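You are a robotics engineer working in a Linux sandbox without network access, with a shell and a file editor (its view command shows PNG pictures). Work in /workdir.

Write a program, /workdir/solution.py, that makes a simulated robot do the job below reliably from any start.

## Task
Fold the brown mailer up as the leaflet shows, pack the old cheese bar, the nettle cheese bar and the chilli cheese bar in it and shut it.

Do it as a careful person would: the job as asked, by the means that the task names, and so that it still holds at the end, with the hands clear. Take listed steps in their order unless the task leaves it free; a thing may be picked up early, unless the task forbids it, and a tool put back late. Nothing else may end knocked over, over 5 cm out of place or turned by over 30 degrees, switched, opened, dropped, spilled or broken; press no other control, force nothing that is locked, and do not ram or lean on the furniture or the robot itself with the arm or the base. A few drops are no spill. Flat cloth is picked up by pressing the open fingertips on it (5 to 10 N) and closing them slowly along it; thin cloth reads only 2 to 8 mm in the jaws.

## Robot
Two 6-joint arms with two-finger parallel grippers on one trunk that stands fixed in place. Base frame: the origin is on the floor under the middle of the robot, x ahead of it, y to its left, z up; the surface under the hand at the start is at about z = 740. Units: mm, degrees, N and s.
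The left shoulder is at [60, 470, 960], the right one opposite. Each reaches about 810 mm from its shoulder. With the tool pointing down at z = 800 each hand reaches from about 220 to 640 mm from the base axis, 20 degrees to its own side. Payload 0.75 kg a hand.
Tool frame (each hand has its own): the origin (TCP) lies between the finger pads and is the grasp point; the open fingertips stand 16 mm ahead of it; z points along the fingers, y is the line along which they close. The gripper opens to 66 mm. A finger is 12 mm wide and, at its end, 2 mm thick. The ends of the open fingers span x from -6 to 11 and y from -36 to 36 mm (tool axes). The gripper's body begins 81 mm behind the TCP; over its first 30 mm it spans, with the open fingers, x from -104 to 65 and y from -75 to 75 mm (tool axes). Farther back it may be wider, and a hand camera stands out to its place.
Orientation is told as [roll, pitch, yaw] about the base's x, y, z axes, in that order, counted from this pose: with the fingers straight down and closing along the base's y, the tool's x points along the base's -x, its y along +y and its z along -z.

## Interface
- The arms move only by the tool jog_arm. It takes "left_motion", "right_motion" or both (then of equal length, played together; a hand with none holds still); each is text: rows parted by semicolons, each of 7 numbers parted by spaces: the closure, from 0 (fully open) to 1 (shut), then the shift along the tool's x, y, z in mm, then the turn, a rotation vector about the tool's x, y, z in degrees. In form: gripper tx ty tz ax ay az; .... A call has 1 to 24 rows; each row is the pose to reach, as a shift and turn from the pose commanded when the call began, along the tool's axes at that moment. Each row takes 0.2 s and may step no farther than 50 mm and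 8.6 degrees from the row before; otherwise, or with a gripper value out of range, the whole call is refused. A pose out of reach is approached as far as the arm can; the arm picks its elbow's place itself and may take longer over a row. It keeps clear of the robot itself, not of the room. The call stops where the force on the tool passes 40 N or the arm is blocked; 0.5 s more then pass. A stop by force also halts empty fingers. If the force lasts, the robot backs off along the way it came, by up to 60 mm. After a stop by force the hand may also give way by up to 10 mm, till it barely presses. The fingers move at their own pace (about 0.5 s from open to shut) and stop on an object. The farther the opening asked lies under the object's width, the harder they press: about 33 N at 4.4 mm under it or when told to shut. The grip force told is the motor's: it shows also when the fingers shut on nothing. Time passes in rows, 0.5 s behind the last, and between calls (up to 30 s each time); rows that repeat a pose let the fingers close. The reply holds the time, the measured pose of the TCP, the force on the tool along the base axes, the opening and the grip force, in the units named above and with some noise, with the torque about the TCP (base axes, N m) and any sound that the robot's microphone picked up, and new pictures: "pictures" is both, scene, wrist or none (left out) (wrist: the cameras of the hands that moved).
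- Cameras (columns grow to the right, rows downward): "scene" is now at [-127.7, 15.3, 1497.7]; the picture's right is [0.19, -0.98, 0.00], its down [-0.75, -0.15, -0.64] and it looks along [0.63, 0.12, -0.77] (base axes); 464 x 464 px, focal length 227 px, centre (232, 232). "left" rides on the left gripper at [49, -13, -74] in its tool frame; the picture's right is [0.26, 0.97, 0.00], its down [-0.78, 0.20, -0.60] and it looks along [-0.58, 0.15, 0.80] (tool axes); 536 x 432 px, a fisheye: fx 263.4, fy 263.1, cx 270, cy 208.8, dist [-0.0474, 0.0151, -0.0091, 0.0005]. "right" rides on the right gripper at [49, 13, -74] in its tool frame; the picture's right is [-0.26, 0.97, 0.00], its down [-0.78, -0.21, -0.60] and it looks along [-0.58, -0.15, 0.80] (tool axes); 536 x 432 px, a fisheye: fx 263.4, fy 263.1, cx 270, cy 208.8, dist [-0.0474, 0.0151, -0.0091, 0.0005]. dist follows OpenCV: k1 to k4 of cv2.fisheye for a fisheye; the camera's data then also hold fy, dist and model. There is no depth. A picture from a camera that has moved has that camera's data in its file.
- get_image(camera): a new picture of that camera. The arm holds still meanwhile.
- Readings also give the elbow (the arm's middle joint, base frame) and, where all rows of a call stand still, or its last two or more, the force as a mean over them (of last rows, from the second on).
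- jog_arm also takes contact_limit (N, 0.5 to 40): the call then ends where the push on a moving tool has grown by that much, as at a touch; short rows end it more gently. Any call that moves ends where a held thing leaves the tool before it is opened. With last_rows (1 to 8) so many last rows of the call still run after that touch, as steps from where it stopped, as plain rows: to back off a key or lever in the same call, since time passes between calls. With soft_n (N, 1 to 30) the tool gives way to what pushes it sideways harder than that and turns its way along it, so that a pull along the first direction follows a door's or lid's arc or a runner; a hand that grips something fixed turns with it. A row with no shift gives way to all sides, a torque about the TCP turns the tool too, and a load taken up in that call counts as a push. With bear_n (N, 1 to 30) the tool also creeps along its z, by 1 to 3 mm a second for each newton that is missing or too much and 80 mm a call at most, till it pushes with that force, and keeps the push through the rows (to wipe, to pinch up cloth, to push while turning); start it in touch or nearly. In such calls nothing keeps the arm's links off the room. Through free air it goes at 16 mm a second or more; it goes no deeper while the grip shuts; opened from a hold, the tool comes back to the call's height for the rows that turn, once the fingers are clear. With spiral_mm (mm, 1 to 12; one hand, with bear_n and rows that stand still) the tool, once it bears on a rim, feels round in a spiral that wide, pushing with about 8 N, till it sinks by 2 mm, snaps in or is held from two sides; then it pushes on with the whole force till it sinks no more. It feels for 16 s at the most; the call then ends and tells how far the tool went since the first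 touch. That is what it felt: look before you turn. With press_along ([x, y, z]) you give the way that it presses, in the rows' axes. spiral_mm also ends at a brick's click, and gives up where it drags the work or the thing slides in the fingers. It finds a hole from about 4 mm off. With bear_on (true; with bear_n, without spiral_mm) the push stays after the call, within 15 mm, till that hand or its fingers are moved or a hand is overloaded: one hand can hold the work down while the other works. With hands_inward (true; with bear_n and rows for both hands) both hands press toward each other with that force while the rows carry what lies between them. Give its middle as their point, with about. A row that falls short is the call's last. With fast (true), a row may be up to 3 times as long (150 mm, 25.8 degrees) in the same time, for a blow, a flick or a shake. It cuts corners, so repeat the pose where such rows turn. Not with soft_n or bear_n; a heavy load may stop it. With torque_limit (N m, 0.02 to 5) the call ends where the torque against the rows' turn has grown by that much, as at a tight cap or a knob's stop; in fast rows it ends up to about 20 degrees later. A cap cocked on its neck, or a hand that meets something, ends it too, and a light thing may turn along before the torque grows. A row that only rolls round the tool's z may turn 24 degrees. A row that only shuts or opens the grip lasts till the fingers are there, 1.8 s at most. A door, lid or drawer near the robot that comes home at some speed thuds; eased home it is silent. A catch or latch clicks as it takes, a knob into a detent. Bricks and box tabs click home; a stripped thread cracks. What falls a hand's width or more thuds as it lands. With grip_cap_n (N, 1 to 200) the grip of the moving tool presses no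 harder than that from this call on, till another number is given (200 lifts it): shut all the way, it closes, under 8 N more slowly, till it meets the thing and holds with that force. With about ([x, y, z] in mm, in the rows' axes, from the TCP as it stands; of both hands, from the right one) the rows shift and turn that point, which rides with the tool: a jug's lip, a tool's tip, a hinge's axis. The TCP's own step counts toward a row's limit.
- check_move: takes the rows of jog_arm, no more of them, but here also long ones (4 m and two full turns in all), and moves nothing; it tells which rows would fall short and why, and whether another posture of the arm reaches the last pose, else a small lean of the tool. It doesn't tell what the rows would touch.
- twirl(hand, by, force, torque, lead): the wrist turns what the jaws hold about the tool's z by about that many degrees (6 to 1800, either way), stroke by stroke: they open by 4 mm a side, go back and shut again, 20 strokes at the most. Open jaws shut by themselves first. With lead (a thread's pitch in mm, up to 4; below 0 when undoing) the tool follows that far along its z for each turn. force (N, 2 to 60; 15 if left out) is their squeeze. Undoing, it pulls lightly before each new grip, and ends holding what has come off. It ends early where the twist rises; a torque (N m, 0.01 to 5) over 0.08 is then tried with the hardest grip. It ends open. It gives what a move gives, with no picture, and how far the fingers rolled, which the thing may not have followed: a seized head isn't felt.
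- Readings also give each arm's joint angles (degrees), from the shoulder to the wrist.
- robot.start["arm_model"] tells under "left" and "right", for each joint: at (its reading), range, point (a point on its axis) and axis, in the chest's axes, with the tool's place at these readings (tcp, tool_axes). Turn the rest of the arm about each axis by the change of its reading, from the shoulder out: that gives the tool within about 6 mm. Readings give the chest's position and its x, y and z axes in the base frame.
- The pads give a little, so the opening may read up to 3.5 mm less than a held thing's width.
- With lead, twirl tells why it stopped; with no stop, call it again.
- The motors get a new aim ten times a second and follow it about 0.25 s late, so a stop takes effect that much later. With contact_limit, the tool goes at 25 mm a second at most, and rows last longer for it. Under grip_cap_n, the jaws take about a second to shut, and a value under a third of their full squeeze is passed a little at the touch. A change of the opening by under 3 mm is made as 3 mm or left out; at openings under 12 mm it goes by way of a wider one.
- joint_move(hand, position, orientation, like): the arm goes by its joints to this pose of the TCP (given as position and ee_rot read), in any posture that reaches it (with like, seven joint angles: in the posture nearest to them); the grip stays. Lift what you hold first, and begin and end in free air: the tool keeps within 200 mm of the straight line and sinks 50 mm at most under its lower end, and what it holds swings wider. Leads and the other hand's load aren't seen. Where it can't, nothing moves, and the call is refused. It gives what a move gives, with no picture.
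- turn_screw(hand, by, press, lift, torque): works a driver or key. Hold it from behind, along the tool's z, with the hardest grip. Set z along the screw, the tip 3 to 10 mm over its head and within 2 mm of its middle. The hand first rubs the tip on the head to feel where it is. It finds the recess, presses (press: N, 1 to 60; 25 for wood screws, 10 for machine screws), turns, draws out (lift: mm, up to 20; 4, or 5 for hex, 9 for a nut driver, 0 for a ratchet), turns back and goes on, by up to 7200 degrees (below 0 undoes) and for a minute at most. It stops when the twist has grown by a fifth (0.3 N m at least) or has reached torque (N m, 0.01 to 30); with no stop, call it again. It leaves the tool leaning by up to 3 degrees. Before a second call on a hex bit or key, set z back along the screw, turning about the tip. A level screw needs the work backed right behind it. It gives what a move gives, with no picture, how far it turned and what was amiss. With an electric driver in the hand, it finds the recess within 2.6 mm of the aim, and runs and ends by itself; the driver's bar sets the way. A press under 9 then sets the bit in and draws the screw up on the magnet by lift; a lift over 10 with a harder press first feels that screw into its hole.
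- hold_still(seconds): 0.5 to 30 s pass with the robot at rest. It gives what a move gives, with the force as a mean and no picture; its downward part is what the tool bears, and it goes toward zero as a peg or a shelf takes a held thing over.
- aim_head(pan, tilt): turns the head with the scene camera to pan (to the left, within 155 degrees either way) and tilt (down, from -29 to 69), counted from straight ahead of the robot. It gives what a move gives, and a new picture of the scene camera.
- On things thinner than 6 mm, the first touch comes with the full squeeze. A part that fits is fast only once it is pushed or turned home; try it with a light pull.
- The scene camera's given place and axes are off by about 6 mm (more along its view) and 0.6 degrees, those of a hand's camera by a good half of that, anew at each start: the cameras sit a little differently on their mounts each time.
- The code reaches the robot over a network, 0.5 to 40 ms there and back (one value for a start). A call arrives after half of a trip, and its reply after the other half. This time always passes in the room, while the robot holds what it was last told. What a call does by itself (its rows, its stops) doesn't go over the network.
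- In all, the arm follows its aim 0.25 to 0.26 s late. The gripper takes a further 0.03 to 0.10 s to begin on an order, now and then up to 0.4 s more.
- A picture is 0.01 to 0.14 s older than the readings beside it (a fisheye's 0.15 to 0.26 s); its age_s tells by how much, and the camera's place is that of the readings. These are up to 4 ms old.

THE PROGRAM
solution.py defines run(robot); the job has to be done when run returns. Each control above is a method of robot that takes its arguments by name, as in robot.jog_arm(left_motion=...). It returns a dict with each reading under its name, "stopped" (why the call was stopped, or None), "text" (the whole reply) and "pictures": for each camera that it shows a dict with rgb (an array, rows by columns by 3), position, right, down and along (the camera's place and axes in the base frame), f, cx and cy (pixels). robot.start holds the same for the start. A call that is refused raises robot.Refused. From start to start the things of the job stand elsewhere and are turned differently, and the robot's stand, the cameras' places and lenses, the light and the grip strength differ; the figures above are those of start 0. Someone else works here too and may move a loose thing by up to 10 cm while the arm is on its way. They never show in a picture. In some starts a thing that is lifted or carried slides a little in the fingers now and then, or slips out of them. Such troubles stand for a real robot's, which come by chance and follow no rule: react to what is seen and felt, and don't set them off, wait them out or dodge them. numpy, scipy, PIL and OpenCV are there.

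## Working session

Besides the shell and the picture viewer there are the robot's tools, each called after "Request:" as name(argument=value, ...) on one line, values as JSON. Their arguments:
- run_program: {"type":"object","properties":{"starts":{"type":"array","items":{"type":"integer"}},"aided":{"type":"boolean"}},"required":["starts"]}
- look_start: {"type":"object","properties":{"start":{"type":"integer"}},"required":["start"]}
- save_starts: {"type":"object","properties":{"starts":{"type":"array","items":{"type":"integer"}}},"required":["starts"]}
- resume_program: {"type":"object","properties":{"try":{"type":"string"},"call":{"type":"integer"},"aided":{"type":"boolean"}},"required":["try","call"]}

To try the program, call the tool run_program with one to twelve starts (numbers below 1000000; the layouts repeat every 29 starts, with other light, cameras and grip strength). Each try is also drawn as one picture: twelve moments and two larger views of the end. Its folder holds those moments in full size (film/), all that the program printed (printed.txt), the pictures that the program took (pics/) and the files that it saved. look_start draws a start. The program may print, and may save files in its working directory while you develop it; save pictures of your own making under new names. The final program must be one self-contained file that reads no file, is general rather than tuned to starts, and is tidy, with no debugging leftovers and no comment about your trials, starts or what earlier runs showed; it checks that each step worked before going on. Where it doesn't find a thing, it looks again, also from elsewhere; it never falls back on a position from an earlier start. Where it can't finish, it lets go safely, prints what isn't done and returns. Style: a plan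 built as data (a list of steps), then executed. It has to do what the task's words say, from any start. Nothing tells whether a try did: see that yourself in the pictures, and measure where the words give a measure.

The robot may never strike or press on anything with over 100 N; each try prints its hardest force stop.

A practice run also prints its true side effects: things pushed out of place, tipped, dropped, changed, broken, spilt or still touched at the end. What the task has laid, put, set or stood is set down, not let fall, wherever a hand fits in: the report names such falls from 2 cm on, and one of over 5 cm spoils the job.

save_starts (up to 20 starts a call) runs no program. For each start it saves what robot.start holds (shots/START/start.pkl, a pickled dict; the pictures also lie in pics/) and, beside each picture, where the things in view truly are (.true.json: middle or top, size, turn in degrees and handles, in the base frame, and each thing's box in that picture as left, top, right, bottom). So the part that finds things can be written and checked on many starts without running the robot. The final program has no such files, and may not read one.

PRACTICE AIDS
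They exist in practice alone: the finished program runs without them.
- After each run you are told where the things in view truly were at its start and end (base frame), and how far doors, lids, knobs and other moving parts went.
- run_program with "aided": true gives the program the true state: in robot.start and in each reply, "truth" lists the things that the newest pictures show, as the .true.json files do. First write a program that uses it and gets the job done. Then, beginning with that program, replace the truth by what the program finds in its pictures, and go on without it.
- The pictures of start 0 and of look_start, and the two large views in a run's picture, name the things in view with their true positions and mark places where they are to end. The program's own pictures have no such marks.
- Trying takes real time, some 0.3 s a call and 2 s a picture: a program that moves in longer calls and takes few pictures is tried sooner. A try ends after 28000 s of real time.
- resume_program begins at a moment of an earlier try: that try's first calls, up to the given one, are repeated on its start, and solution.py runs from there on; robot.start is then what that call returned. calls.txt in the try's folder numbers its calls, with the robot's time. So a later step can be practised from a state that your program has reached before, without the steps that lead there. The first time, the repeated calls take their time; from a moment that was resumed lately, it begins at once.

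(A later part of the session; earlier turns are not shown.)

```bash
cd /workdir; cat src/b_motion.py src/h_plan.py
```

```text
# ---------------------------------------------------------------- moving the hands

TABLE = 740.0
OPEN = 66.0
ROW_TIME = 0.2
SAFE_READING = 31.0         # of force; the robot stops at 40 N
LEG = 45.0                  # a longer move by the joints may stray from the straight way
LEEWAY = 8.0                # by how much a way may ask for more than a joint's limit
ASIDE = (12, -22, 0, 135)   # shoulder and elbow angles at which the wrist has room to turn over
MOUNT = {side: (vec(48.6, -side * 12.9, -73.9), rot(0, 0, side * 165.2) @ rot(0, 36.64, 0) @ rot(0, 0, -90)) for side in (1, -1)}

# An arm's errors: shift and turn of its shoulder, offsets of its six joints, shift and tilt of its tool.
USUAL_ERRORS = vec(0, 0, 2.5, 0, 0.5, 0, 0, 0, 0, 0, 0, 0, -0.85, 0.25, -0.4, 0, 0)
ERROR_DOUBTS = vec(3, 3, 3, 0.7, 0.7, 0.7, 1, 1, 1, 3, 3, 5, 0.7, 0.7, 0.7, 0.3, 0.3)


def fingertip(finger, gap):
    """The end of the finger on the tool's +y or -y side (0: between them), in tool axes."""
    return vec(4.5, finger * gap / 2, 16)


BODY = np.array([((-25, -75, -100), (25, 75, -81)), ((-45, -35, -140), (35, 35, -81)), ((-28, -28, -230), (28, 28, -140)),
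                 ((-110, -21, -135), (-45, 21, -92)), ((25, -28, -105), (65, 28, -70))], float)
FINGER = np.array([((-4, 0, 3), (12, 8, 16)), ((-11, 0, -14), (15, 16, 3)), ((-23, 0, -81), (22, 27, -14))], float)
LOAD = np.array([((-45, -23, -14), (55, 23, 38))], float)


def clearance(tcp, tool, gap, points, loaded=False):
    """How far a hand stays from some points, and its body from the table."""
    finger = FINGER + (0, gap / 2, 0)
    twin = np.sort(finger * (1, -1, 1), axis=1)
    boxes = np.concatenate([BODY, finger, twin] + [LOAD] * loaded)
    local = (points - tcp) @ tool
    local = local[np.abs(local - (0, 0, -90)).max(1) < 190, None]
    apart = np.linalg.norm(np.maximum(np.maximum(boxes[:, 0] - local, local - boxes[:, 1]), 0), axis=2).min(initial=50)
    return min(apart, tcp[2] - TABLE + (BODY * tool[2]).min(1).sum(1).min())


def outline_points(tcp, tool):
    """Points on a hand, for the other one to keep away from."""
    grid = np.stack(np.meshgrid(*[np.linspace(0, 1, 4)] * 3), -1).reshape(-1, 3)
    boxes = np.concatenate([BODY, [((-15, -50, -81), (15, 50, 16))]])
    return tcp + (boxes[:, None, 0] + grid * (boxes[:, None, 1] - boxes[:, None, 0])).reshape(-1, 3) @ tool.T


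@dataclass
class Way:
    """A way point of one fingertip.  What is left out stays as it is."""
    at: object = None       # where the fingertip goes
    by: object = None       # or how far it shifts
    turn: object = None     # the tool's axes
    finger: object = None   # which fingertip is meant
    gap: object = None      # the opening of the fingers
    grip: object = None     # the opening asked for, where a held thing keeps them from it
    push: object = None     # the force that the fingertip is to exert
    place: object = None    # the frame's place, where the mailer is being slid along
    speed: float = 80.0
    time: float = ROW_TIME


@dataclass
class Aim:
    """What a hand is trying to do, in base axes."""
    tcp: np.ndarray
    tool: np.ndarray
    finger: int = 0
    gap: float = OPEN
    grip: float = OPEN
    push: np.ndarray = field(default_factory=lambda: np.zeros(3))

    @property
    def tip(self):
        return self.tcp + self.tool @ fingertip(self.finger, self.gap)


class Hand:
    """One arm, with what is known of its errors."""

    def __init__(self, name, reply):
        self.name = name
        self.side = 1 if name == 'left' else -1
        self.errors, self.mount = USUAL_ERRORS, MOUNT[self.side]
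        self.drop = 2.0         # its fingertips are taken to be this much lower than its camera tells
        self.load = None        # the grasp by which it holds a bar
        self.settle(reply)

    def pose_with(self, q, errors):
        """The tool's pose at these joint readings, for an arm with these errors."""
        tcp, tool = chain(self.side, q + np.insert(errors[6:12], 2, 0))[:2]
        base, shoulder = rot(*errors[3:6]), SHOULDER[self.side]
        return shoulder + errors[:3] + base @ (tcp + tool @ errors[12:15] - shoulder), base @ tool @ rot(*errors[15:17], 0)

    def true_pose(self, q):
        """Where the tool really is at these joint readings."""
        tcp, tool = self.pose_with(q, self.errors)
        return tcp - (0, 0, self.drop), tool

    def camera(self, q, errors=None):
        """Where the hand's camera really is at these joint readings."""
        tcp, tool = self.pose_with(q, self.errors if errors is None else errors)
        return tcp + tool @ self.mount[0], tool @ self.mount[1]

    def readings_in(self, picture):
        """The joint readings at which a picture was taken."""
        position, axes = camera_pose(picture)
        tool = axes @ MOUNT[self.side][1].T
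        return nearest(postures(self.side, position - tool @ MOUNT[self.side][0], tool), picture.get('like', self.q))

    def readings_for(self, tcp, tool):
        """The joint readings at which the tool really has this pose."""
        e = self.errors
        base, shoulder = rot(*e[3:6]), SHOULDER[self.side]
        tool = base.T @ tool @ rot(*e[15:17], 0).T
        tcp = shoulder + base.T @ (tcp + (0, 0, self.drop) - e[:3] - shoulder) - tool @ e[12:15]
        return [wrap(q - np.insert(e[6:12], 2, 0)) for q in postures(self.side, tcp, tool)]

    def joints(self, reply):
        """The joint readings of a reply, made exact with the finer reading of the pose."""
        rough = vec(*reply[self.name + '_joint angles'])
        tool = Rotation.from_euler('xyz', reply[self.name + '_ee_rot'], degrees=True).as_matrix() @ DOWN
        exact = nearest(postures(self.side, vec(*reply[self.name + '_position']), tool) or [rough], rough)
        return exact if np.abs(exact - rough).max() < 1 else rough

    def settle(self, reply):
        """Take the measured pose as the commanded one, as the robot does after a stop."""
        self.q = self.joints(reply)
        self.slack = np.zeros(7)
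        self.command = chain(self.side, self.q)[:2]
        gap = float(np.clip(reply[self.name + '_opening'], 0, OPEN))
        self.aim = Aim(*self.true_pose(self.q), gap=gap, grip=0 if self.load else gap)

    def follow(self, aim):
        """The pose to command next so that the soft arm ends up where it is aimed."""
        tool = aim.tool
        for _ in range(3):      # near a joint's limit the tool's turn gives way, not the fingertip's place
            options = self.readings_for(aim.tip - tool @ fingertip(aim.finger, aim.gap), tool)
            if not options:
                raise Trouble(f'the {self.name} hand cannot reach')
            q = self.q + wrap(nearest(options, self.q) - self.q)
            if not -LEEWAY - 3 < room(q) < 2.5:
                break
            tool = self.true_pose(limited(q))[1]
        if room(q) < 0 or np.abs(q - self.q).max() > 120:
            raise Trouble(f'the {self.name} arm would meet a joint limit')
        self.slack = np.clip(self.slack + (q - self.q) / 0.1, -1, 1)
        self.q, self.aim = q, aim
        give = deflection(self.side, q, fingertip(aim.finger, aim.gap), aim.push)
        return chain(self.side, q - give + JOINT_PLAY * self.slack)[:2]

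    def spell(self, rows):
        """The text of a motion through these openings and poses, the last of which is then the commanded one."""
        tcp, tool = self.command
        self.command = rows[-1][1:]
        numbers = [(1 - grip / OPEN, *tool.T @ (p - tcp), *rotvec(tool.T @ r)) for grip, p, r in rows]
        return ';'.join(' '.join(f'{x:.3f}' for x in row) for row in numbers)


class Rig:
    """Both hands, moved in a frame on the table that may be mirrored."""

    def __init__(self, robot, scene):
        self.robot, self.scene = robot, scene
        self.reply = robot.start
        self.hands = {1: Hand('left', self.reply), -1: Hand('right', self.reply)}
        self.head = np.zeros(3), np.eye(3)      # how the head's camera sits off its told place
        self.learnt = False                     # whether the arms' errors are known
        self.lead = 1                           # the side of the hand that raises the walls
        self.views, self.sounds = [], []        # of the last look, and what has been heard
        self.use((0, 0, 0), 1)

    def use(self, place, side):
        """Work in the frame at (x, y, yaw), with the hand of that side as the near one."""
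        self.side = side
        self.mirror = np.diag([1.0, side, 1.0])
        self.origin, self.axes = self.frame(place)
        self.near, self.far = self.hands[side], self.hands[-side]

    @property
    def angles(self):
        """The creases' angles, with the near side's panels named as the left ones."""
        return {self.flap(name): self.scene.angles.get(name, 0) for name in PANELS}

    def flap(self, name):
        return name if isinstance(name, str) else (name[0], name[1] * self.side)

    def expect(self, angles):
        """Note the angles that the next motion should leave some creases at."""
        for name, angle in angles.items():
            if self.flap(name) not in self.scene.fixed:
                self.scene.before.setdefault(self.flap(name), self.scene.angles.get(self.flap(name), 0))
                self.scene.angles[self.flap(name)] = angle

    def fix(self, angles):
        """Note that some creases are locked at these angles from now on."""
        for name, angle in angles.items():
            self.scene.before.pop(self.flap(name), None)
            self.scene.angles[self.flap(name)] = angle
            self.scene.fixed.add(self.flap(name))

    def frame(self, place):
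        return vec(place[0], place[1], TABLE), rot(0, 0, place[2]) @ self.mirror

    def target(self, aim, way):
        """The aim that a way point sets, coming from the given one."""
        origin, axes = (self.origin, self.axes) if way.place is None else self.frame(way.place)
        finger = aim.finger if way.finger is None else way.finger * self.side
        tool = aim.tool if way.turn is None else axes @ way.turn @ self.mirror
        gap = aim.gap if way.gap is None else way.gap
        grip = way.grip if way.grip is not None else aim.grip if way.gap is None else gap
        push = aim.push if way.push is None else axes @ way.push
        tip = aim.tcp + aim.tool @ fingertip(finger, aim.gap) if way.at is None else origin + axes @ way.at
        if way.by is not None:
            tip = tip + axes @ way.by
        return Aim(tip - tool @ fingertip(finger, gap), tool, finger, gap, grip, push)

    def path(self, aim, ways):
        """The aims, one a row, that lead through the way points."""
        aims = []
        for way in ways:
            end = self.target(aim, way)
            start = aim.tcp + aim.tool @ fingertip(end.finger, aim.gap)
            turn = rotvec(aim.tool.T @ end.tool)
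            time = max(way.time, np.linalg.norm(turn) / 33,
                       np.linalg.norm(end.tip - start) / way.speed + np.linalg.norm(end.push - aim.push) / 60)
            for t in np.linspace(0, 1, int(np.ceil(time / ROW_TIME - 1e-6)) + 1)[1:]:
                tool = aim.tool @ rot(*turn * t)
                gap = aim.gap + t * (end.gap - aim.gap)
                tcp = start + t * (end.tip - start) - tool @ fingertip(end.finger, gap)
                aims.append(Aim(tcp, tool, end.finger, gap, aim.grip + t * (end.grip - aim.grip),
                                aim.push + t * (end.push - aim.push)))
            aim = end
        return aims

    def hear(self, reply):
        self.reply = reply
        if reply.get('heard'):
            self.sounds.append(str(reply['heard']))
        return reply

    def move(self, near=(), far=(), carrying=False, **options):
        """Take the hands through their way points at the same time."""
        paths = {hand: self.path(hand.aim, ways) for hand, ways in ((self.near, near), (self.far, far)) if ways}
        count = max(map(len, paths.values()))
        rows = {hand: [(aim.grip, *hand.follow(aim)) for aim in aims + aims[-1:] * (count - len(aims))]
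                for hand, aims in paths.items()}
        first = 0
        while first < count:
            motions = {hand.name + '_motion': hand.spell(rows[hand][first:first + 24]) for hand in rows}
            stop = self.hear(self.robot.jog_arm(**motions, **options))['stopped']
            if not stop:
                first += 24
            elif 'left the tool' in stop and not carrying:      # a flap has slid along the fingers
                first += int(re.search(r'row (\d+)', stop)[1])
                for hand in rows:
                    hand.command = chain(hand.side, hand.joints(self.reply))[:2]
                    rows[hand][first:first] = [(rows[hand][first - 1][0], *halfway(hand.command, rows[hand][first - 1][1:])),
                                               rows[hand][first - 1]]
                count += 2
            else:
                for hand in rows:
                    hand.settle(self.reply)
                raise Trouble(stop)

    def press(self, hand, force):
        """Feel with a light push where the surface under a fingertip is, then press on it; stay under the robot's force stop."""
        role = 'near' if hand is self.near else 'far'
        self.move(**{role: [Way(push=(0, 0, -10)), Way(time=0.4)]})
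        rise = np.clip(self.tip(hand)[2] - (hand.aim.tip[2] - TABLE), -5, 5)
        spare = SAFE_READING - np.linalg.norm(self.reply[hand.name + '_wrist_force']) + 1.5 * rise
        self.move(**{role: [Way(by=(0, 0, rise), push=(0, 0, -min(force, 10 + spare)), time=0.4)]})

    def insist(self, most=10):
        """Push harder where the near fingertip is held back from its aim, up to a force."""
        hand = self.near
        for _ in range(3):
            miss = self.miss(hand)
            if np.linalg.norm(miss) < 1.5:
                break
            push = hand.aim.push + 0.9 * np.linalg.solve(compliance(hand.side, hand.q), self.axes @ miss)
            self.move([Way(push=self.axes.T @ push * min(1, most / np.linalg.norm(push)), time=0.4)])

    def jump(self, hand, way, then=()):
        """Go through free air by the joints, in the posture that best suits the way points to come."""
        aim = self.target(hand.aim, way)
        aim.gap, aim.grip, aim.push = hand.aim.gap, hand.aim.grip, np.zeros(3)
        aims = [aim] + self.path(aim, then)
        q = self.posture(hand, aims)
        if q is None:
            q = self.posture(hand, aims, -LEEWAY)
        if q is None:
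            raise Trouble(f'the {hand.name} hand cannot reach')
        for stop in self.route(hand, q):
            for leg in np.linspace(hand.q, stop, 2 + int(np.abs(stop - hand.q).max() / LEG))[1:]:
                self.swing(hand, leg)
        hand.aim = aim

    def obstacles(self, hand, but=None):
        other = self.hands[-hand.side].aim
        return np.concatenate([self.scene.points(but), outline_points(other.tcp, other.tool)])

    def route(self, hand, goal):
        """Joint readings to pass through so that the hand reaches the goal without touching anything."""
        points = self.obstacles(hand)

        def free(q):
            return clearance(*hand.true_pose(q), hand.aim.gap, points, bool(hand.load))

        def shifted(q, *shift):
            tcp, tool = hand.true_pose(q)
            options = hand.readings_for(tcp + shift, tool)
            moved = nearest(options, q) if options else q
            return moved if room(moved) > 2 else q

        def least(stops):
            legs = zip([hand.q] + stops, stops)
            return min(free(q) for a, b in legs for q in np.linspace(a, b, 3 + int(np.abs(b - a).max() / 4))[1:-1])

        turning_over = goal[5] * hand.q[5] < 0 and np.abs(goal - hand.q).max() > 20
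        aside = vec(*ASIDE, (goal[4] + hand.q[4]) / 2, np.sign(goal[5]) * 8 if turning_over else goal[5], (goal[6] + hand.q[6]) / 2)
        shifts = [None] + [(x, hand.side * y, z) for x, y, z in ((0, 0, 60), (-20, 90, 40), (-30, 40, 150), (-60, 170, 120))]
        choices = sorted(itertools.product(range(len(shifts)), range(len(shifts)), (1,) if turning_over else (0, 1)),
                         key=lambda choice: choice[0] + choice[1] + 3 * choice[2])
        wanted, best = min(20, free(hand.q), free(goal)) - 2, (-np.inf, None)
        for first, last, detour in choices:
            stops = [shifted(hand.q, *shifts[first])] if first else []
            stops += [aside] * detour + ([shifted(goal, *shifts[last])] if last else []) + [goal]
            best = max(best, (least(stops), stops), key=lambda rated: rated[0])
            if best[0] >= wanted:
                break
        return best[1]

    def swing(self, hand, q, splits=3):
        """Go straight to these joint readings, in shorter legs if the robot asks for that."""
        goal = q - deflection(hand.side, q, np.zeros(3), np.zeros(3))
        tcp, tool = chain(hand.side, goal)[:2]
        angles = Rotation.from_matrix(tool @ DOWN).as_euler('xyz', degrees=True)
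        try:
            self.hear(self.robot.joint_move(hand=hand.name, position=tcp.tolist(), orientation=angles.tolist(),
                                            like=goal.tolist()))
        except self.robot.Refused as refusal:
            if not splits:
                raise Trouble(f'the {hand.name} arm found no way: {refusal}')
            self.swing(hand, (hand.q + q) / 2, splits - 1)
            return self.swing(hand, q, splits - 1)
        if self.reply['stopped']:
            hand.settle(self.reply)
            raise Trouble(self.reply['stopped'])
        hand.q, hand.command, hand.slack = q, (tcp, tool), np.zeros(7)
        hand.aim = Aim(*hand.true_pose(q), gap=hand.aim.gap, grip=hand.aim.grip)

    @staticmethod
    def stretch(hand, aim):
        """How far the wrist is from the shoulder."""
        return np.linalg.norm(aim.tcp - HAND * aim.tool[:, 2] - SHOULDER[hand.side])

    @staticmethod
    def posture(hand, aims, margin=3):
        """Joint readings for the first aim from which all of them can be followed, or None."""
        options = [hand.readings_for(aim.tcp, aim.tool) for aim in aims]
        if not all(options):
            return None
        for start in options[0]:
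            track = [start]
            for choice in options[1:]:
                track.append(track[-1] + wrap(nearest(choice, track[-1]) - track[-1]))
            if min(map(room, track)) > margin:
                return limited(start)
        return None

    def wait(self, seconds):
        self.hear(self.robot.hold_still(seconds=seconds))

    def opening(self, hand):
        return self.reply[hand.name + '_opening']

    def tip(self, hand):
        """Where the fingertip that is being moved has got to."""
        tcp, tool = hand.true_pose(hand.joints(self.reply))
        return self.axes.T @ (tcp + tool @ fingertip(hand.aim.finger, self.opening(hand)) - self.origin)

    def miss(self, hand):
        """The way from that fingertip to its aim."""
        return self.axes.T @ (hand.aim.tip - self.origin) - self.tip(hand)




# ---------------------------------------------------------------- getting ready

# Where the hands come low over the table and what the open lid hides, from the bench: middle, length and width of each area.
KEPT_CLEAR = ((-10, 0, 100, 590), (-12, 0, 44, 816), (50, 302, 80, 24), (50, -302, 80, 24), (145, 235, 20, 20), (190, 0, 260, 400))


def find_things(rig):
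    view = survey(rig)
    rig.scene.place = find_mailer(view, {})
    if Fit([view], rig.scene.place, {}, 15, {}, (0, 0)).refine((4, 2.5, 2)).match < 0.6:
        rig.scene.place = find_mailer(head_view(rig, head_picture(rig, 1)), {})
    print('found', rig.scene.place, 'leaflet', rig.scene.leaflet.min(0, initial=999), rig.scene.leaflet.max(0, initial=-999))


def all_found(rig):
    return rig.scene.place is not None and len(rig.scene.bars) == len(BAR_COLOURS)


def get_bearings(rig):
    find_things(rig)
    if not all_found(rig):
        raise Trouble('not all things are in sight')
    learn_arms(rig)


def first_place(rig):
    """Where the flat blank has to lie for the near hand to reach its back ear."""
    return vec(np.clip(rig.scene.leaflet[:, 0].min(initial=700) - 310, 290, 300), 70 * rig.side, 8 * rig.side)


def within_reach(rig, margin=22):
    return np.abs((rig.scene.place - first_place(rig)) * (1, 1, 2.5)).max() < margin and rig.scene.place[0] > 282


def workspace(rig):
    """Points that the blank or the fingers will pass over while the box is made up."""
    first, bench = first_place(rig), BENCH * (1, rig.side, 1)
    route = slide_route(rig.scene.place, first)
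    places = [place for here, there in zip(route, route[1:]) for place in np.linspace(here, there, 5)]
    parts = [Scene(place).mailer_points() for place in places]
    parts += [Scene(place, {'back': 90}).mailer_points() for place in np.linspace(first, bench, 4)]
    for x, y, length, width in KEPT_CLEAR:
        parts.append(placed(lifted(spread(rectangle(length, width)) + (x, y * rig.side), 0), bench))
    return np.concatenate(parts)


def bars_in_the_way(rig):
    busy = cKDTree(workspace(rig)[:, :2])
    return [name for name, bar in rig.scene.bars.items() if busy.query(placed(BAR_POINTS, bar)[:, :2])[0].min() < 14]


def lay_out(rig):
    """Choose the hand that raises the back wall, clear the bars out of the way and slide the blank within its reach."""
    def effort(side):
        rig.use(rig.scene.place, side)
        return 150 * len(bars_in_the_way(rig)) + np.linalg.norm((first_place(rig) - rig.scene.place) * (1, 1, 2))

    survey(rig)
    look(rig)
    rig.lead = min((1, -1), key=effort)
    for _ in range(6):
        rig.use(rig.scene.place, rig.lead)
        names, busy = bars_in_the_way(rig), workspace(rig)
        if not names:
            return slide(rig, first_place(rig))
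        move_bar(rig, max(names, key=lambda name: plan_grasp(rig, name, ANY_TURNS) is not None), busy)
        look(rig)
    raise Trouble('there is no room for the bars')


def laid_out(rig):
    rig.use(rig.scene.place, rig.lead)
    look(rig)
    return within_reach(rig, 15)


# ---------------------------------------------------------------- the plan

@dataclass
class Step:
    name: str
    action: object
    check: object       # looks whether the action has done what it should
    side: int = 0       # of the near hand; 0 leaves it to the layout
    tries: int = 3


def creases(limits):
    """A check that some creases are bent within their limits."""
    def check(rig):
        look(rig)
        return all(low <= rig.angles[name] <= high for name, (low, high) in limits.items())
    return check


def build_plan():
    sides = {1: 'left', -1: 'right'}
    ears = {('front ear', 1): (72, 105), ('back ear', 1): (72, 105)}
    return [
        Step('find the things and learn where the hands are', get_bearings, lambda rig: rig.learnt),
        Step('lay the blank out', lay_out, laid_out, tries=4),
        Step('raise the back wall', raise_back, creases({'back': (79, 100)})),
        Step('raise the front wall', raise_front, creases({'front': (79, 100)})),
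        *(Step(f'fold the {sides[side]} ears in', fold_ears, creases(ears), side) for side in (1, -1)),
        Step('stand the walls upright', stand_walls, creases({'front': (80, 95), 'back': (80, 95)}), -1),
        *(Step(f'roll the {sides[side]} side wall in', roll_side, side_holds, side, tries=5) for side in (-1, 1)),
        *(Step(f'pack the {name} cheese bar', partial(pack, name=name), partial(is_packed, name=name), tries=4) for name in BAR_COLOURS),
        *(Step(f"bend the lid's {sides[side]} wing and its tuck", bend_flaps, creases({('wing', 1): (79, 104), 'tuck': (45, 100)}), side)
          for side in (1, -1)),
        Step('bend the tuck square', squeeze_tuck, creases({'tuck': (78, 105)}), 1),
        Step('tuck the lid in', tuck_in, creases({'lid': (62, 100), 'tuck': (68, 180)}), 1),
        Step('press the lid home', press_lid, creases({'lid': (SHUT, 100)}), 1, tries=8),
    ]


def back_off(rig):
    """Lay a held bar back, let go of everything else and take the hands away along their fingers, then up."""
    def put_back(hand):
        if hand.load and holds_bar(rig, hand):
            rig.move([Way(by=(0, 0, max(85 - rig.tip(hand)[2], 0)), speed=50)], carrying=True)
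            lay_down(rig, hand.load, hand.load.place)

    def let_go(hand):
        hand.load = None
        rig.move([Way(gap=min(hand.aim.gap + 20, OPEN), push=(0, 0, 0), time=0.8)], grip_cap_n=200)

    def withdraw(hand):
        rig.move([Way(by=-45 * rig.axes.T @ hand.aim.tool[:, 2], speed=50)])

    def rise(hand):
        rig.move([Way(by=(0, 0, 45))])

    for side, stage in itertools.product((1, -1), (put_back, let_go, withdraw, rise)):
        rig.use((0, 0, 0), side)
        try:
            stage(rig.near)
        except (Trouble, rig.robot.Refused):
            rig.near.settle(rig.reply)


def attempt(rig, step, work):
    """Run the action or the check of a step, and get clear if it runs into trouble."""
    rig.use((0, 0, 0) if rig.scene.place is None else rig.scene.place, step.side or rig.lead)
    try:
        return work(rig)
    except (Trouble, rig.robot.Refused) as trouble:
        print(f'{step.name}: {trouble}')
        back_off(rig)


def carry_out(rig, step):
    for _ in range(step.tries):
        mark(rig, step)
        attempt(rig, step, step.action)
        if attempt(rig, step, step.check):
            return True
    return False


def run(robot):
    rig, plan = Rig(robot, Scene()), build_plan()
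    while plan and carry_out(rig, plan[0]):
        plan.pop(0)
    for side in (1, -1):
        attempt(rig, Step('clear the hands', None, None), partial(park, side=side))
    print('not done: ' + '; '.join(step.name for step in plan) if plan else 'done')
```

```bash
cd /workdir; cat src/d_world.py src/f_pack.py src/dev.py
```

```text
# ---------------------------------------------------------------- looking

HEAD_AIMS = ((0, 55), (18, 60), (-18, 60))
PARKED = Way(at=(300, 450, 250), turn=leaning(90, 10, 90), finger=0)
TOP_LOOKOUT = Way(at=(5, 190, 165), turn=leaning(90, 36, 90), finger=0)
SIDE_LOOKOUT = Way(at=(15, 205, 215), turn=leaning(90, 62, 90), finger=0)
LOW_LOOKOUT = Way(at=(0, 215, 105), turn=leaning(90, 76, 90), finger=0)     # shows the gap under the lid
SEARCH_POSTS = [Way(at=(x, y, 190), turn=leaning(90, 10, yaw), finger=0)
                for x, y, yaw in ((420, 330, 0), (400, 350, 180), (480, 290, -70), (420, 400, 90))]
CALIBRATION_TURNS = ((100, 42, 150), (115, 20, 90), (90, 33, 90), (180, 18, 0), (90, 52, 50), (90, 45, 0), (90, 45, -60), (180, 15, 180))


def snapshots(rig, *hands):
    """Pictures of the hands' cameras, taken when the arms have come to rest."""
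    rig.wait(0.6)
    return [dict(seen(rig.robot.get_image(camera=hand.name))['pictures'][hand.name], like=hand.q) for hand in hands]


def hand_view(hand, picture):
    return View(picture, hand.camera(hand.readings_in(picture)), hand.mount)


def open_hands(rig):
    if min(hand.aim.grip for hand in rig.hands.values()) < OPEN:
        rig.move([Way(gap=OPEN, time=0.6)], [Way(gap=OPEN, time=0.6)], grip_cap_n=200)


def park(rig, side):
    rig.use((0, 0, 0), side)
    rig.jump(rig.near, PARKED)


def head_picture(rig, attempt):
    """Take the hands out of the head's sight, and return its picture of the table."""
    for side in (1, -1):
        park(rig, side)
    pan, tilt = HEAD_AIMS[attempt % len(HEAD_AIMS)]
    picture = rig.robot.aim_head(pan=pan, tilt=tilt)['pictures']['scene']
    keep('scene', rig, picture)
    return picture


def head_view(rig, picture):
    position, axes = camera_pose(picture)
    return View(picture, (position + axes @ rig.head[0], axes @ rig.head[1]))


def missing_bars(scene):
    return [name for name in BAR_COLOURS if name not in scene.packed and name not in scene.bars]


def note_bars(scene, view, middle, size, least):
    """Look for the missing bars in a square of the table."""
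    for name in missing_bars(scene):
        match, place = find_bar(view, name, middle, size)
        print('   ', name, '%.2f' % match, place)
        if match > least and all(np.linalg.norm((place - other)[:2]) > 30 for other in scene.bars.values()):
            scene.bars[name] = place


def survey(rig):
    """Find the leaflet, the bare table and the bars that lie about; turn the head, then use the hands' cameras, for those not seen."""
    scene, views = rig.scene, []
    scene.bars = {}
    for attempt in range(len(HEAD_AIMS)):
        views.append(head_view(rig, head_picture(rig, attempt)))
        note_bars(scene, views[-1], (450, 0), 1150, 0.55)
        if not missing_bars(scene):
            break
    if abs(scene.angles.get('back', 0)) < 20:
        scene.leaflet = find_leaflet(views[0])
    bare = (np.abs(views[0].tint) < 0.035) & (np.abs(views[0].light - 0.95) < 0.25) & (views[0].clear > 0)
    points, bare = views[0].from_above(bare.astype(np.float32), (450, 0, 0), 500, 1300, 6)
    scene.table = points[cv2.erode(bare, np.ones((3, 3))) > 0.9]
    for post, side in itertools.product(SEARCH_POSTS, (1, -1)):
        if missing_bars(scene):
            rig.use((0, 0, 0), side)
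            rig.jump(rig.near, post)
            open_hands(rig)
            picture, = snapshots(rig, rig.near)
            keep('search', rig, picture, rig.near.name)
            note_bars(scene, hand_view(rig.near, picture), (450, side * 310), 540, 0.62)
    return views[0]


def side_views(rig):
    """Views of the mailer from its left and its right, slanting and from above."""
    place, hands, pictures = rig.scene.place, list(rig.hands.values()), []
    for lookout in (LOW_LOOKOUT if rig.scene.angles.get('lid', 0) > 60 else SIDE_LOOKOUT, TOP_LOOKOUT):
        for hand in hands:
            rig.use((max(place[0], 310), place[1], np.clip(place[2], -8, 8)), hand.side)
            rig.jump(hand, lookout)
        open_hands(rig)
        pictures += snapshots(rig, *hands)
    keep('look', rig, pictures)
    return [hand_view(hand, picture) for hand, picture in zip(itertools.cycle(hands), pictures)]


def look(rig):
    """See where the mailer is now and how far its creases are bent, and work in its frame from here on."""
    scene, side = rig.scene, rig.side
    for attempt in range(len(HEAD_AIMS)):
        rig.views = side_views(rig)
        fit = compare(rig, track(rig.views, scene))
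        if fit.match > 0.6 and fit.seen > 80:
            scene.place, scene.angles, scene.before = fit.place, fit.angles, {}
            return rig.use(scene.place, side)
        scene.place = find_mailer(head_view(rig, head_picture(rig, attempt)), scene.angles)
    raise Trouble('the mailer cannot be made out')


def track(views, scene):
    """Fit the mailer to some views, trying its last-worked creases both as they were and as they should be."""
    doubts = {name: 4 if abs(scene.angles.get(name, 0)) > 5 else 1 for name in NAMES[1:] if name not in scene.fixed}
    doubts.update({name: 20 for name in scene.before})
    guesses = [{**scene.angles, **{name: angle + share * (scene.angles[name] - angle) for name, angle in scene.before.items()}}
               for share in ((1, 0.5, 0) if scene.before else (1,))]
    fit = max((Fit(views, scene.place, guess, 15, doubts, (0.7, 0.2)) for guess in guesses), key=lambda fit: fit.search(least=5))
    fit.refine()
    for name in scene.before:
        if name[0] in ('front ear', 'back ear', 'wing'):
            fit.scan(name, -20, 125)
    return fit


def learn_arms(rig):
    """Take pictures of the flat blank from many sides, and learn from them where the hands and the head really are."""
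    scene, pictures = rig.scene, {hand: [] for hand in rig.hands.values()}
    for side, hand in rig.hands.items():
        points = rig.obstacles(hand)
        for (toward, lean, yaw) in CALIBRATION_TURNS:
            turn = leaning(toward, lean, yaw)
            for x, y in ((90, 110 * abs(sin(yaw))), (90, 120), (40, 120), (20, 170)):
                rig.use((*placed(vec(x, side * y, 0), scene.place)[:2], 0), side)
                way = Way(at=-turn[:, 2] * (135 + lean / 3), turn=turn, finger=0)
                aim = rig.target(hand.aim, way)
                if rig.posture(hand, [aim]) is not None and rig.stretch(hand, aim) < 585 and clearance(aim.tcp, aim.tool, OPEN, points) > 35:
                    rig.jump(hand, way)
                    pictures[hand] += snapshots(rig, hand)
                    break
        park(rig, side)
    keep('cal', rig, list(pictures.values()))
    scene.place, share = calibrate(pictures, scene.place)
    print('calibrated', share, [len(p) for p in pictures.values()])
    for hand in pictures:
        hand.aim = Aim(*hand.true_pose(hand.q), gap=hand.aim.gap, grip=hand.aim.grip)
    view = View(head_picture(rig, 0))
    fit = Fit([view], scene.place, {}, 0, {}, (8, 0.7))
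    fit.search()
    fit.refine((4, 2.5, 2))
    shift, turn = fit.values[-6:].reshape(2, 3)
    print('head', fit.match, shift, turn)
    rig.learnt = share > 0.8 and fit.match > 0.7 and np.abs(shift).max() < 25 and np.abs(turn).max() < 2.2
    if rig.learnt:
        rig.head = shift @ view.axes, rot(*turn @ view.axes)


def calibrate(pictures, place):
    """Fit each arm's errors to its pictures of the flat blank.  Returns the blank's place and the share of pictures that agree."""
    sightings = []
    for hand, shots in pictures.items():
        views = [hand_view(hand, picture) for picture in shots]
        hand.mount = find_mount(views[0], np.mean([view.light for view in views], 0), MOUNT[hand.side])
        for picture in shots:
            fit = Fit([hand_view(hand, picture)], place, {}, 0, {}, (18, 4))
            fit.search()
            fit.refine((10, 6, 3, 2))
            if fit.match > 0.7 and fit.seen > 60:
                doubt = np.linalg.inv(fit.information) + np.diag(np.repeat((0.4, 0.08), 3) ** 2)
                sightings.append((hand, hand.readings_in(picture), fit.poses(fit.values)[2][0], np.linalg.cholesky(np.linalg.inv(doubt)).T))
    if min(sum(sighting[0] is hand for sighting in sightings) for hand in pictures) < 4:
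        return place, 0

    def misses(values):
        errors, frame = dict(zip(pictures, values[3:].reshape(2, -1))), rot(0, 0, values[2])
        apart = []
        for hand, q, (position, axes), weight in sightings:
            told, told_axes = hand.camera(q, errors[hand])
            apart.append(weight @ np.append(placed(position, values[:3]) - told, rotvec(frame @ axes @ told_axes.T)))
        return np.append(apart, (values - prior) / doubts)

    prior, doubts = np.concatenate([place, USUAL_ERRORS, USUAL_ERRORS]), np.concatenate([(30, 30, 5), ERROR_DOUBTS, ERROR_DOUBTS])
    values = least_squares(misses, prior, x_scale=doubts).x
    result = least_squares(misses, values, x_scale=doubts, loss='cauchy', f_scale=2.5)
    for hand, errors in zip(pictures, result.x[3:].reshape(2, -1)):
        hand.errors = errors
    agreeing = np.linalg.norm(result.fun[:6 * len(sightings)].reshape(-1, 6), axis=1) < 7
    return result.x[:3], agreeing.sum() / sum(map(len, pictures.values()))




# ---------------------------------------------------------------- the bars

BAR_GRIP = 5        # N; soft food keeps a dent from about 7 N on
GRIP_HEIGHT = 6     # of the fingertips over what the bar lies on
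HOVER = 75
PACKING_TURNS = ((180, 16), (180, 22), (180, 28), (0, 28))      # yaws and leans of the hand that keep it off the open lid
ANY_TURNS = tuple(itertools.product((0, 180), (4, 16, 28, 34, 40, 46)))


@dataclass
class Grasp:
    name: str
    hand: Hand
    place: np.ndarray       # the frame of the bar, with the wrist leaning toward its -x
    yaw: float
    lean: float

    def way(self, x=0, y=0, z=0, **more):
        """The way point at which the bar is held at a point of the frame in use."""
        at = vec(x + 7 * np.tan(np.radians(self.lean)), y, z + GRIP_HEIGHT)
        return Way(at=at, turn=leaning(180, self.lean, self.yaw), finger=0, **more)

    def hover(self, **more):
        """The way point from which the hand's camera sees the whole bar."""
        return self.way(-1.2 * self.lean * (self.yaw == 0), 0, HOVER, **more)


def rate_grasp(rig, grasp, points):
    """How well a grasp suits the arm and keeps clear of the points; 0 if it cannot be made."""
    hand = grasp.hand
    rig.use(grasp.place, hand.side)
    aims = [rig.target(hand.aim, way) for way in [grasp.hover(gap=OPEN)] + [grasp.way(z=z, gap=OPEN) for z in (50, 25, 0)]]
    stretch = max(rig.stretch(hand, aim) for aim in aims)
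    q = rig.posture(hand, aims) if stretch < 594 else None
    if q is None or abs(q[5]) < 14:
        return 0
    free = min(clearance(aim.tcp, aim.tool, OPEN, points) for aim in aims)
    return (free > 1) * (200 + 2 * min(free, 15) - 0.3 * grasp.lean - 0.3 * max(stretch - 540, 0) + min(room(q), 15) - 10 * (q[5] < 0))


def plan_grasp(rig, name, turns):
    """The best way to take a bar, or None."""
    best, points = (0, None), rig.scene.points(but=name)
    for hand, end, skew, turn in itertools.product(rig.hands.values(), (0, 180), (0, -10, 10, -20, 20), turns):
        grasp = Grasp(name, hand, rig.scene.bars[name] + (0, 0, end + skew), *turn)
        best = max(best, (rate_grasp(rig, grasp, points) - 1.5 * abs(skew), grasp), key=lambda rated: rated[0])
    return best[1]


def approach(rig, name, turns):
    """Hover over a bar and look at it, till it is seen to lie where the hand is about to take it."""
    for _ in range(4):
        grasp = plan_grasp(rig, name, turns)
        if grasp is None:
            raise Trouble(f'there is no way to take the {name} bar')
        hand, expected = grasp.hand, rig.scene.bars[name]
        park(rig, -hand.side)
        rig.use(grasp.place, hand.side)
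        rig.jump(hand, grasp.hover(), [grasp.way(z=28), grasp.way()])
        open_hands(rig)
        picture, = snapshots(rig, hand)
        keep('bar', rig, picture, name, hand.name)
        match, place = find_bar(hand_view(hand, picture), name, expected, 240)
        print('   ', name, hand.name, grasp.yaw, grasp.lean, '%.2f' % match, place, bar_error(rig, name, place))
        if match < 0.5:
            raise Trouble(f'the {name} bar is not where it was')
        change = vec(*(place - expected)[:2], wrap(place[2] - expected[2], 180))
        rig.scene.bars[name], grasp.place = place, grasp.place + change
        if np.abs(change).max() < 20 and rate_grasp(rig, grasp, rig.scene.points(but=name)):
            return grasp
    raise Trouble(f'the {name} bar does not stay in place')


def holds_bar(rig, hand):
    return abs(rig.opening(hand) - BAR[1]) < 5


def take(rig, name, turns):
    """Grip a bar across its width and lift it."""
    grasp = approach(rig, name, turns)
    rig.use(grasp.place, grasp.hand.side)
    rig.move([grasp.way(z=28), grasp.way(speed=40)])
    rig.move([Way(gap=BAR[1], grip=0, time=0.6), Way(time=1.4)], grip_cap_n=BAR_GRIP)
    say(rig, 'grip')
    if not holds_bar(rig, grasp.hand):
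        raise Trouble(f'the fingers missed the {name} bar')
    grasp.hand.load = grasp
    del rig.scene.bars[name]
    rig.move([Way(by=(0, 0, 15), speed=40), Way(by=(0, 0, 35))], carrying=True)
    return grasp


def set_down(rig, grasp, x, y, z, gap):
    rig.move([grasp.way(x, y, z + 12), grasp.way(x, y, z - 1, speed=20), Way(time=0.4)], carrying=True)
    say(rig, 'down')
    if not holds_bar(rig, grasp.hand):
        raise Trouble(f'the {grasp.name} bar has slipped from the fingers')
    grasp.hand.load = None
    rig.move([Way(gap=gap, time=0.6), Way(time=0.4), Way(by=(0, 0, 24), speed=50)], grip_cap_n=200)


def lay_down(rig, grasp, place):
    """Lay the held bar on the table."""
    rig.use(place, grasp.hand.side)
    rig.jump(grasp.hand, grasp.way(z=50), [grasp.way()])
    set_down(rig, grasp, 0, 0, 0, OPEN)
    rig.scene.bars[grasp.name] = place
    rig.move([Way(by=(0, 0, 45))])


def free_spot(rig, grasp, busy):
    """A place on the bare table for the held bar, away from the busy points and from other things."""
    side, things, best = grasp.hand.side, rig.scene.points(), (0, None)
    taken, table = cKDTree(np.concatenate([things, busy])[:, :2]), cKDTree(rig.scene.table[:, :2])
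    for x, y, skew in itertools.product(range(280, 600, 20), range(200, 540, 20), (0, -30, 30)):
        place = vec(x, side * y, side * np.degrees(np.arctan2(y - SHOULDER[1][1], x)) + skew)
        points = placed(BAR_POINTS, place)[:, :2]
        if taken.query(points)[0].min() > 25 and table.query(points)[0].max() < 8:
            rating = min(rate_grasp(rig, way, things) for way in (replace(grasp, place=place), replace(grasp, place=place, yaw=180, lean=22)))
            best = max(best, (rating - 0.1 * np.linalg.norm(place[:2] - grasp.place[:2]) - 0.1 * abs(x - 440), place), key=lambda rated: rated[0])
    return best[1]


def move_bar(rig, name, busy=np.zeros((0, 3))):
    """Lay a bar where it is out of the way and easy to take."""
    grasp = take(rig, name, ANY_TURNS)
    spot = free_spot(rig, grasp, busy)
    lay_down(rig, grasp, grasp.place if spot is None else spot)
    print('   moved', name, spot)


def overhang(rig, grasp, x, y, z):
    """How far the bar that is held at this point lies ahead of the middle of the fingers."""
    picture, = snapshots(rig, grasp.hand)
    keep('bar', rig, picture, grasp.name, grasp.hand.name)
    if not holds_bar(rig, grasp.hand):
        raise Trouble(f'the {grasp.name} bar has slipped from the fingers')
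    miss = rig.tip(grasp.hand) - grasp.way(x, y, z).at
    middle = rig.origin + rig.axes @ (vec(x, y, z) + miss)
    match, place = find_bar(hand_view(grasp.hand, picture), grasp.name, middle, 50, z + miss[2])
    shift = rig.axes[:2, 0] @ (place - middle)[:2] if match > 0.45 else 0
    print('   in hand %.2f' % match, rig.axes[:2, :2].T @ (place - middle)[:2], '%.0f' % wrap(place[2] - rig.scene.place[2], 180), bar_error(rig, grasp.name, place))
    if abs(shift) > 10:
        raise Trouble(f'the {grasp.name} bar has slid in the fingers')
    return shift


def spot_in_box(rig, name):
    """Where the last look has shown a bar in the box, or None."""
    match, place = max((find_bar(view, name, rig.origin, 150, CARD) for view in rig.views), key=lambda rated: rated[0])
    print('   in box', name, '%.2f' % match, place, bar_error(rig, name, place))
    spot = rig.axes[:2, :2].T @ (place - rig.origin)[:2] if match > 0.54 else None
    return spot if spot is not None and (np.abs(spot) < (35, 85)).all() else None


def set_in(rig, name, end):
    """Set a bar down on the floor of the box, as near to its left or right end as the fingers allow."""
    survey(rig)
    if name not in rig.scene.bars:
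        raise Trouble(f'the {name} bar is not in sight')
    if plan_grasp(rig, name, PACKING_TURNS) is None:
        move_bar(rig, name)
    grasp = take(rig, name, PACKING_TURNS)
    rig.use(rig.scene.place, grasp.hand.side)
    y = 34 * end * rig.side
    rig.jump(grasp.hand, grasp.way(-6, 190, 80), [grasp.way(4, y, 80), grasp.way(4, y, CARD)])
    x = 5 - overhang(rig, grasp, -6, 190, 80)
    rig.move([grasp.way(x, y, 80, speed=120)], carrying=True)
    set_down(rig, grasp, x, y, CARD, BAR[1] + 8)
    return grasp.way(5, y, CARD).at[:2]


def pack(rig, name):
    """Put a bar in the box unless it has slipped in.  The first two are pushed on toward its ends, the last one lies between them."""
    free = [end for end in (-1, 1) if end not in rig.scene.packed.values()] + [0]
    spot, reach = spot_in_box(rig, name), 40
    if spot is None:
        end = free[0]
        spot = set_in(rig, name, end)
    else:
        end, reach = int(np.sign(spot[1])) * rig.side, 48
        end = end if end in free else 0
        rig.jump(rig.near, Way(at=(0, 190, 100), turn=leaning(180, 16, 180), finger=0), [Way(at=(0, -48, 10))])
        rig.move([Way(at=(0, 0, 100), gap=0, speed=150)])
    way, x = end * rig.side, np.clip(spot[0], -10, 10)
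    if way:
        rig.move([Way(at=(x, way * min(way * spot[1] - reach, 15), 33), gap=0, time=0.8), Way(by=(0, 0, -22)),
                  Way(at=(x, way * 28, 11), speed=30), Way(time=0.4), Way(by=(0, -way * 6, 20))])
    rig.scene.packed[name] = end
    rig.move([Way(by=(-15, 0, 68)), Way(at=(x - 25, 200, 120), speed=150)])
    say(rig, 'off')


def is_packed(rig, name):
    look(rig)
    if spot_in_box(rig, name) is None:
        rig.scene.packed.pop(name, None)
    return name in rig.scene.packed
# ---- development aids
import pickle, sys
np.set_printoptions(precision=1, suppress=True, linewidth=200)
TN={'front wall':'front','back wall':'back','lid':'lid','tuck':'tuck','tuck flap':'tuck','lid tuck':'tuck'}
for _s,_n in ((1,'left'),(-1,'right')):
    for _a,_b in (('front ear','front ear'),('back ear','back ear'),('lid wing','wing'),('outer wall','outer'),('wall top','top'),('inner wall','inner')): TN[_n+' '+_a]=(_b,_s)
def things(r):
    t=r.get('truth',[]); return t.get('things',[]) if isinstance(t,dict) else t
def short(k): return k[0] if isinstance(k,str) else 'LR'[k[1]<0]+''.join(w[0] for w in k[0].split())
def truth_state(r):
    place=None; ang={}
    for t in things(r):
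        if t['name']=='brown mailer': place=(t['centre'][0],t['centre'][1],t['yaw']+90,t['centre'][2],t['tilt'])
        elif 'now' in t: ang[TN.get(t['name'][13:],t['name'])]=t['now']
    return place,ang
def truth(r):
    p,a=truth_state(r)
    return ('M%d,%d y%d z%d t%d '%p if p else '')+' '.join(sorted('%s=%.0f'%(short(k),v) for k,v in a.items() if abs(v)>1.5))
SEEN={}
def say(rig,tag,hand=None,keep=False):
    hand=hand or rig.near; want=rig.axes.T@(hand.aim.tip-rig.origin); I=lambda v:','.join('%.0f'%x for x in v)
    p,a=truth_state(rig.reply); new=[]
    if p and np.abs(vec(*p)-SEEN.get('M',0)).max()>1.4: SEEN['M']=vec(*p); new.append('M%d,%d y%d z%d t%d'%p)
    for k,v in a.items():
        if abs(v-SEEN.get(k,0))>1.4: SEEN[k]=v; new.append('%s=%.0f'%(short(k),v))
    print('%.0f'%rig.reply['time_s'],tag,I(want),'e'+I(rig.tip(hand)-want),'F'+I(rig.axes.T@rig.reply[hand.name+'_wrist_force']),'op%.0f'%rig.opening(hand),*sorted(new),*rig.sounds); keep or rig.sounds.clear()
def onwall(rig):
    p,a=truth_state(rig.reply)
    if not p: return
    A=side_angles(*[a.get((k,rig.side),0) for k in ('outer','top','inner')]); R,t=folded(A)['inner',1]; q=R.T@(rig.tip(rig.near)-t)
    print('      (%.0f,%.0f,%.0f) L%.0f off%.0f'%(*A.values(),q[1]-INNER_Y,q[2]))
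def load_cal(rig,start):
    for h in rig.hands.values():
        h.errors=np.array(CAL[start][h.name][:17]); h.settle(rig.reply)
def resync(rig,up=0):
    for h in rig.hands.values():
        rig.jump(h,Way(by=(0,0,up)))
CAL={0: {'left': [4.4, 2.643, 2.583, -0.138, 0.531, 0.221, -0.452, -0.331, 0.334, 1.763, 0.679, -0.225, -0.948, 0.254, 0.249, 0.119, 0.012, -0.875, 0.319, 6.774, -0.062, -0.026, -0.319], 'right': [-0.889, 0.668, 3.574, -0.301, 0.269, 0.252, 0.514, 0.008, 0.061, -1.721, -1.622, 1.266, -0.775, 0.254, -0.487, 0.071, 0.003, 3.469, 2.195, -1.043, 0.025, -0.082, 0.269]}, 19: {'left': [-1.367, -0.338, 2.196, -0.058, 0.414, 0.055, -0.112, 0.173, -0.43, 0.436, -0.444, 5.434, -0.72, 0.261, -0.512, 0.133, 0.18, 0.148, -1.1, -1.126, 0.008, 0.157, -0.114], 'right': [8.313, -1.715, 2.891, -0.13, 1.053, -0.004, -0.009, -0.804, -0.114, 0.097, 2.141, -0.525, -0.991, 0.021, 0.122, -0.025, -0.344, -1.521, 2.411, -4.498, -0.034, -0.108, 0.086]}}
for _s in CAL.values():
    for _v in _s.values(): _v[2]-=3
np.set_printoptions(suppress=True)
def begin(robot,start,side=1,place=None,angles=None):
    rig=Rig(robot,Scene()); load_cal(rig,start)
    if place is None:
        place=truth_state(robot.start)[0][:3]
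    rig.use(place,side); rig.scene.place=vec(*place); rig.scene.angles=dict(angles or {})
    if robot.start.get('fake'): FAKE.place=place; FAKE.angles=angles or {}
    return rig
def locate(rig,side,place,**ang):
    if rig.robot.start.get('fake'): FAKE.place=place; FAKE.angles.update(ang); a=FAKE.angles
    else: p,a=truth_state(rig.reply); place=p[:3] if p else place; a={**ang,**a}
    rig.use(place,side); rig.scene.place=vec(*place); rig.scene.angles.update(a); return a

def foot(rig,tag=''):
    p,a=truth_state(rig.reply)
    if not p: return
    v=[a.get((k,rig.side),0) for k in ('outer','top','inner')]; q=on(('inner',1),side_angles(*v),0,229)
    print('  ',tag,'(%.1f,%.1f,%.1f) foot %.1f,%.1f op%.1f ff%.0f'%(*v,q[1],q[2],rig.opening(rig.near),rig.reply[rig.near.name+'_finger_force']),'F',np.round(rig.reply[rig.near.name+'_wrist_force']))

KEPT=[]
def keep(tag,rig,*data):
    if rig.robot.start.get('fake'): return
    sc=rig.scene; r=dict(truth=list(MERGED.values()),time_s=rig.reply['time_s']) if tag in('look','bar') else rig.reply; MERGED.clear()
    KEPT.append(dict(tag=tag,data=data,truth=things(r),place=sc.place,angles=dict(sc.angles),before=dict(sc.before),packed=list(sc.packed),leaflet=sc.leaflet,bars=dict(sc.bars),time=r['time_s'],head=rig.head,
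        cal={h.name:(h.errors,h.mount) for h in rig.hands.values()})); rig.last_truth=r
    pickle.dump(KEPT[-1],open('keep%02d_%s.pkl'%(len(KEPT),tag),'wb'))
OVERRIDE=False
def compare(rig,fit):
    p,a=truth_state(getattr(rig,'last_truth',{})); A=fit.angles; d=''
    if p:
        off=SEEN.setdefault('off',fit.place-p[:3]); d=' d%.1f,%.1f,%.1f'%tuple(fit.place-p[:3]-off)
    print('%.0f LOOK %.0f,%.0f,%.0f%s m%.2f/%d'%(rig.reply['time_s'],*fit.place,d,fit.match,fit.seen),' '.join('%s=%.0f'%(short(k),A[k])+('(%.0f)'%a[k] if k in a and abs(A[k]-a[k])>2.5 else '' if k in a else '?') for k in A if k in rig.scene.before or k in a and abs(A[k]-a[k])>3.5))
    if p and OVERRIDE:
        if np.abs(fit.place-p[:3]-off).max()>4: fit.values[:3]=p[:3]+off; print('   OVERRIDE place')
        for k,v in a.items():
            if k in A and abs(A[k]-v)>6: fit.values[3+NAMES.index(k)]=v
        for k in rig.scene.before:
            if k not in a and abs(A[k]-rig.scene.angles[k])>12: fit.values[3+NAMES.index(k)]=rig.scene.angles[k]
        fit.match=1; fit.seen=999
    return fit
def bar_error(rig,name,place):
    for t in things(getattr(rig,'last_truth',{})):
        if t['name']==name+' cheese bar' and place is not None: return vec(*place[:2]-t['centre'][:2]-SEEN.get('off',np.zeros(3))[:2],wrap(place[2]-t['yaw'],180))
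def mark(rig,step):
    print('== %.0f'%rig.reply['time_s'],step.name,'lead',rig.lead)
    if rig.robot.start.get('fake'): return
    SEEN['n']=SEEN.get('n',0)+1
    pickle.dump(dict(step=step.name,time=rig.reply['time_s'],scene=vars(rig.scene),head=rig.head,lead=rig.lead,off=SEEN.get('off'),drop={s:h.drop for s,h in rig.hands.items()},hands={s:(h.errors,h.mount,h.q,h.command,h.slack,vars(h.aim)) for s,h in rig.hands.items()}),open('state%02d.pkl'%SEEN['n'],'wb'))
import builtins
def print(*a,**k):
    if globals().get('DRY') or not globals().get('LOGGING',True): return builtins.print(*a,**k)
    with open('log.txt','a') as f: builtins.print(*a,file=f)
    t=' '.join(map(str,a))
    if t.startswith(('done','not done')): builtins.print(t[:150])
MERGED={}
def seen(r):
    MERGED.update({t['name']:t for t in things(r)}); return r
```

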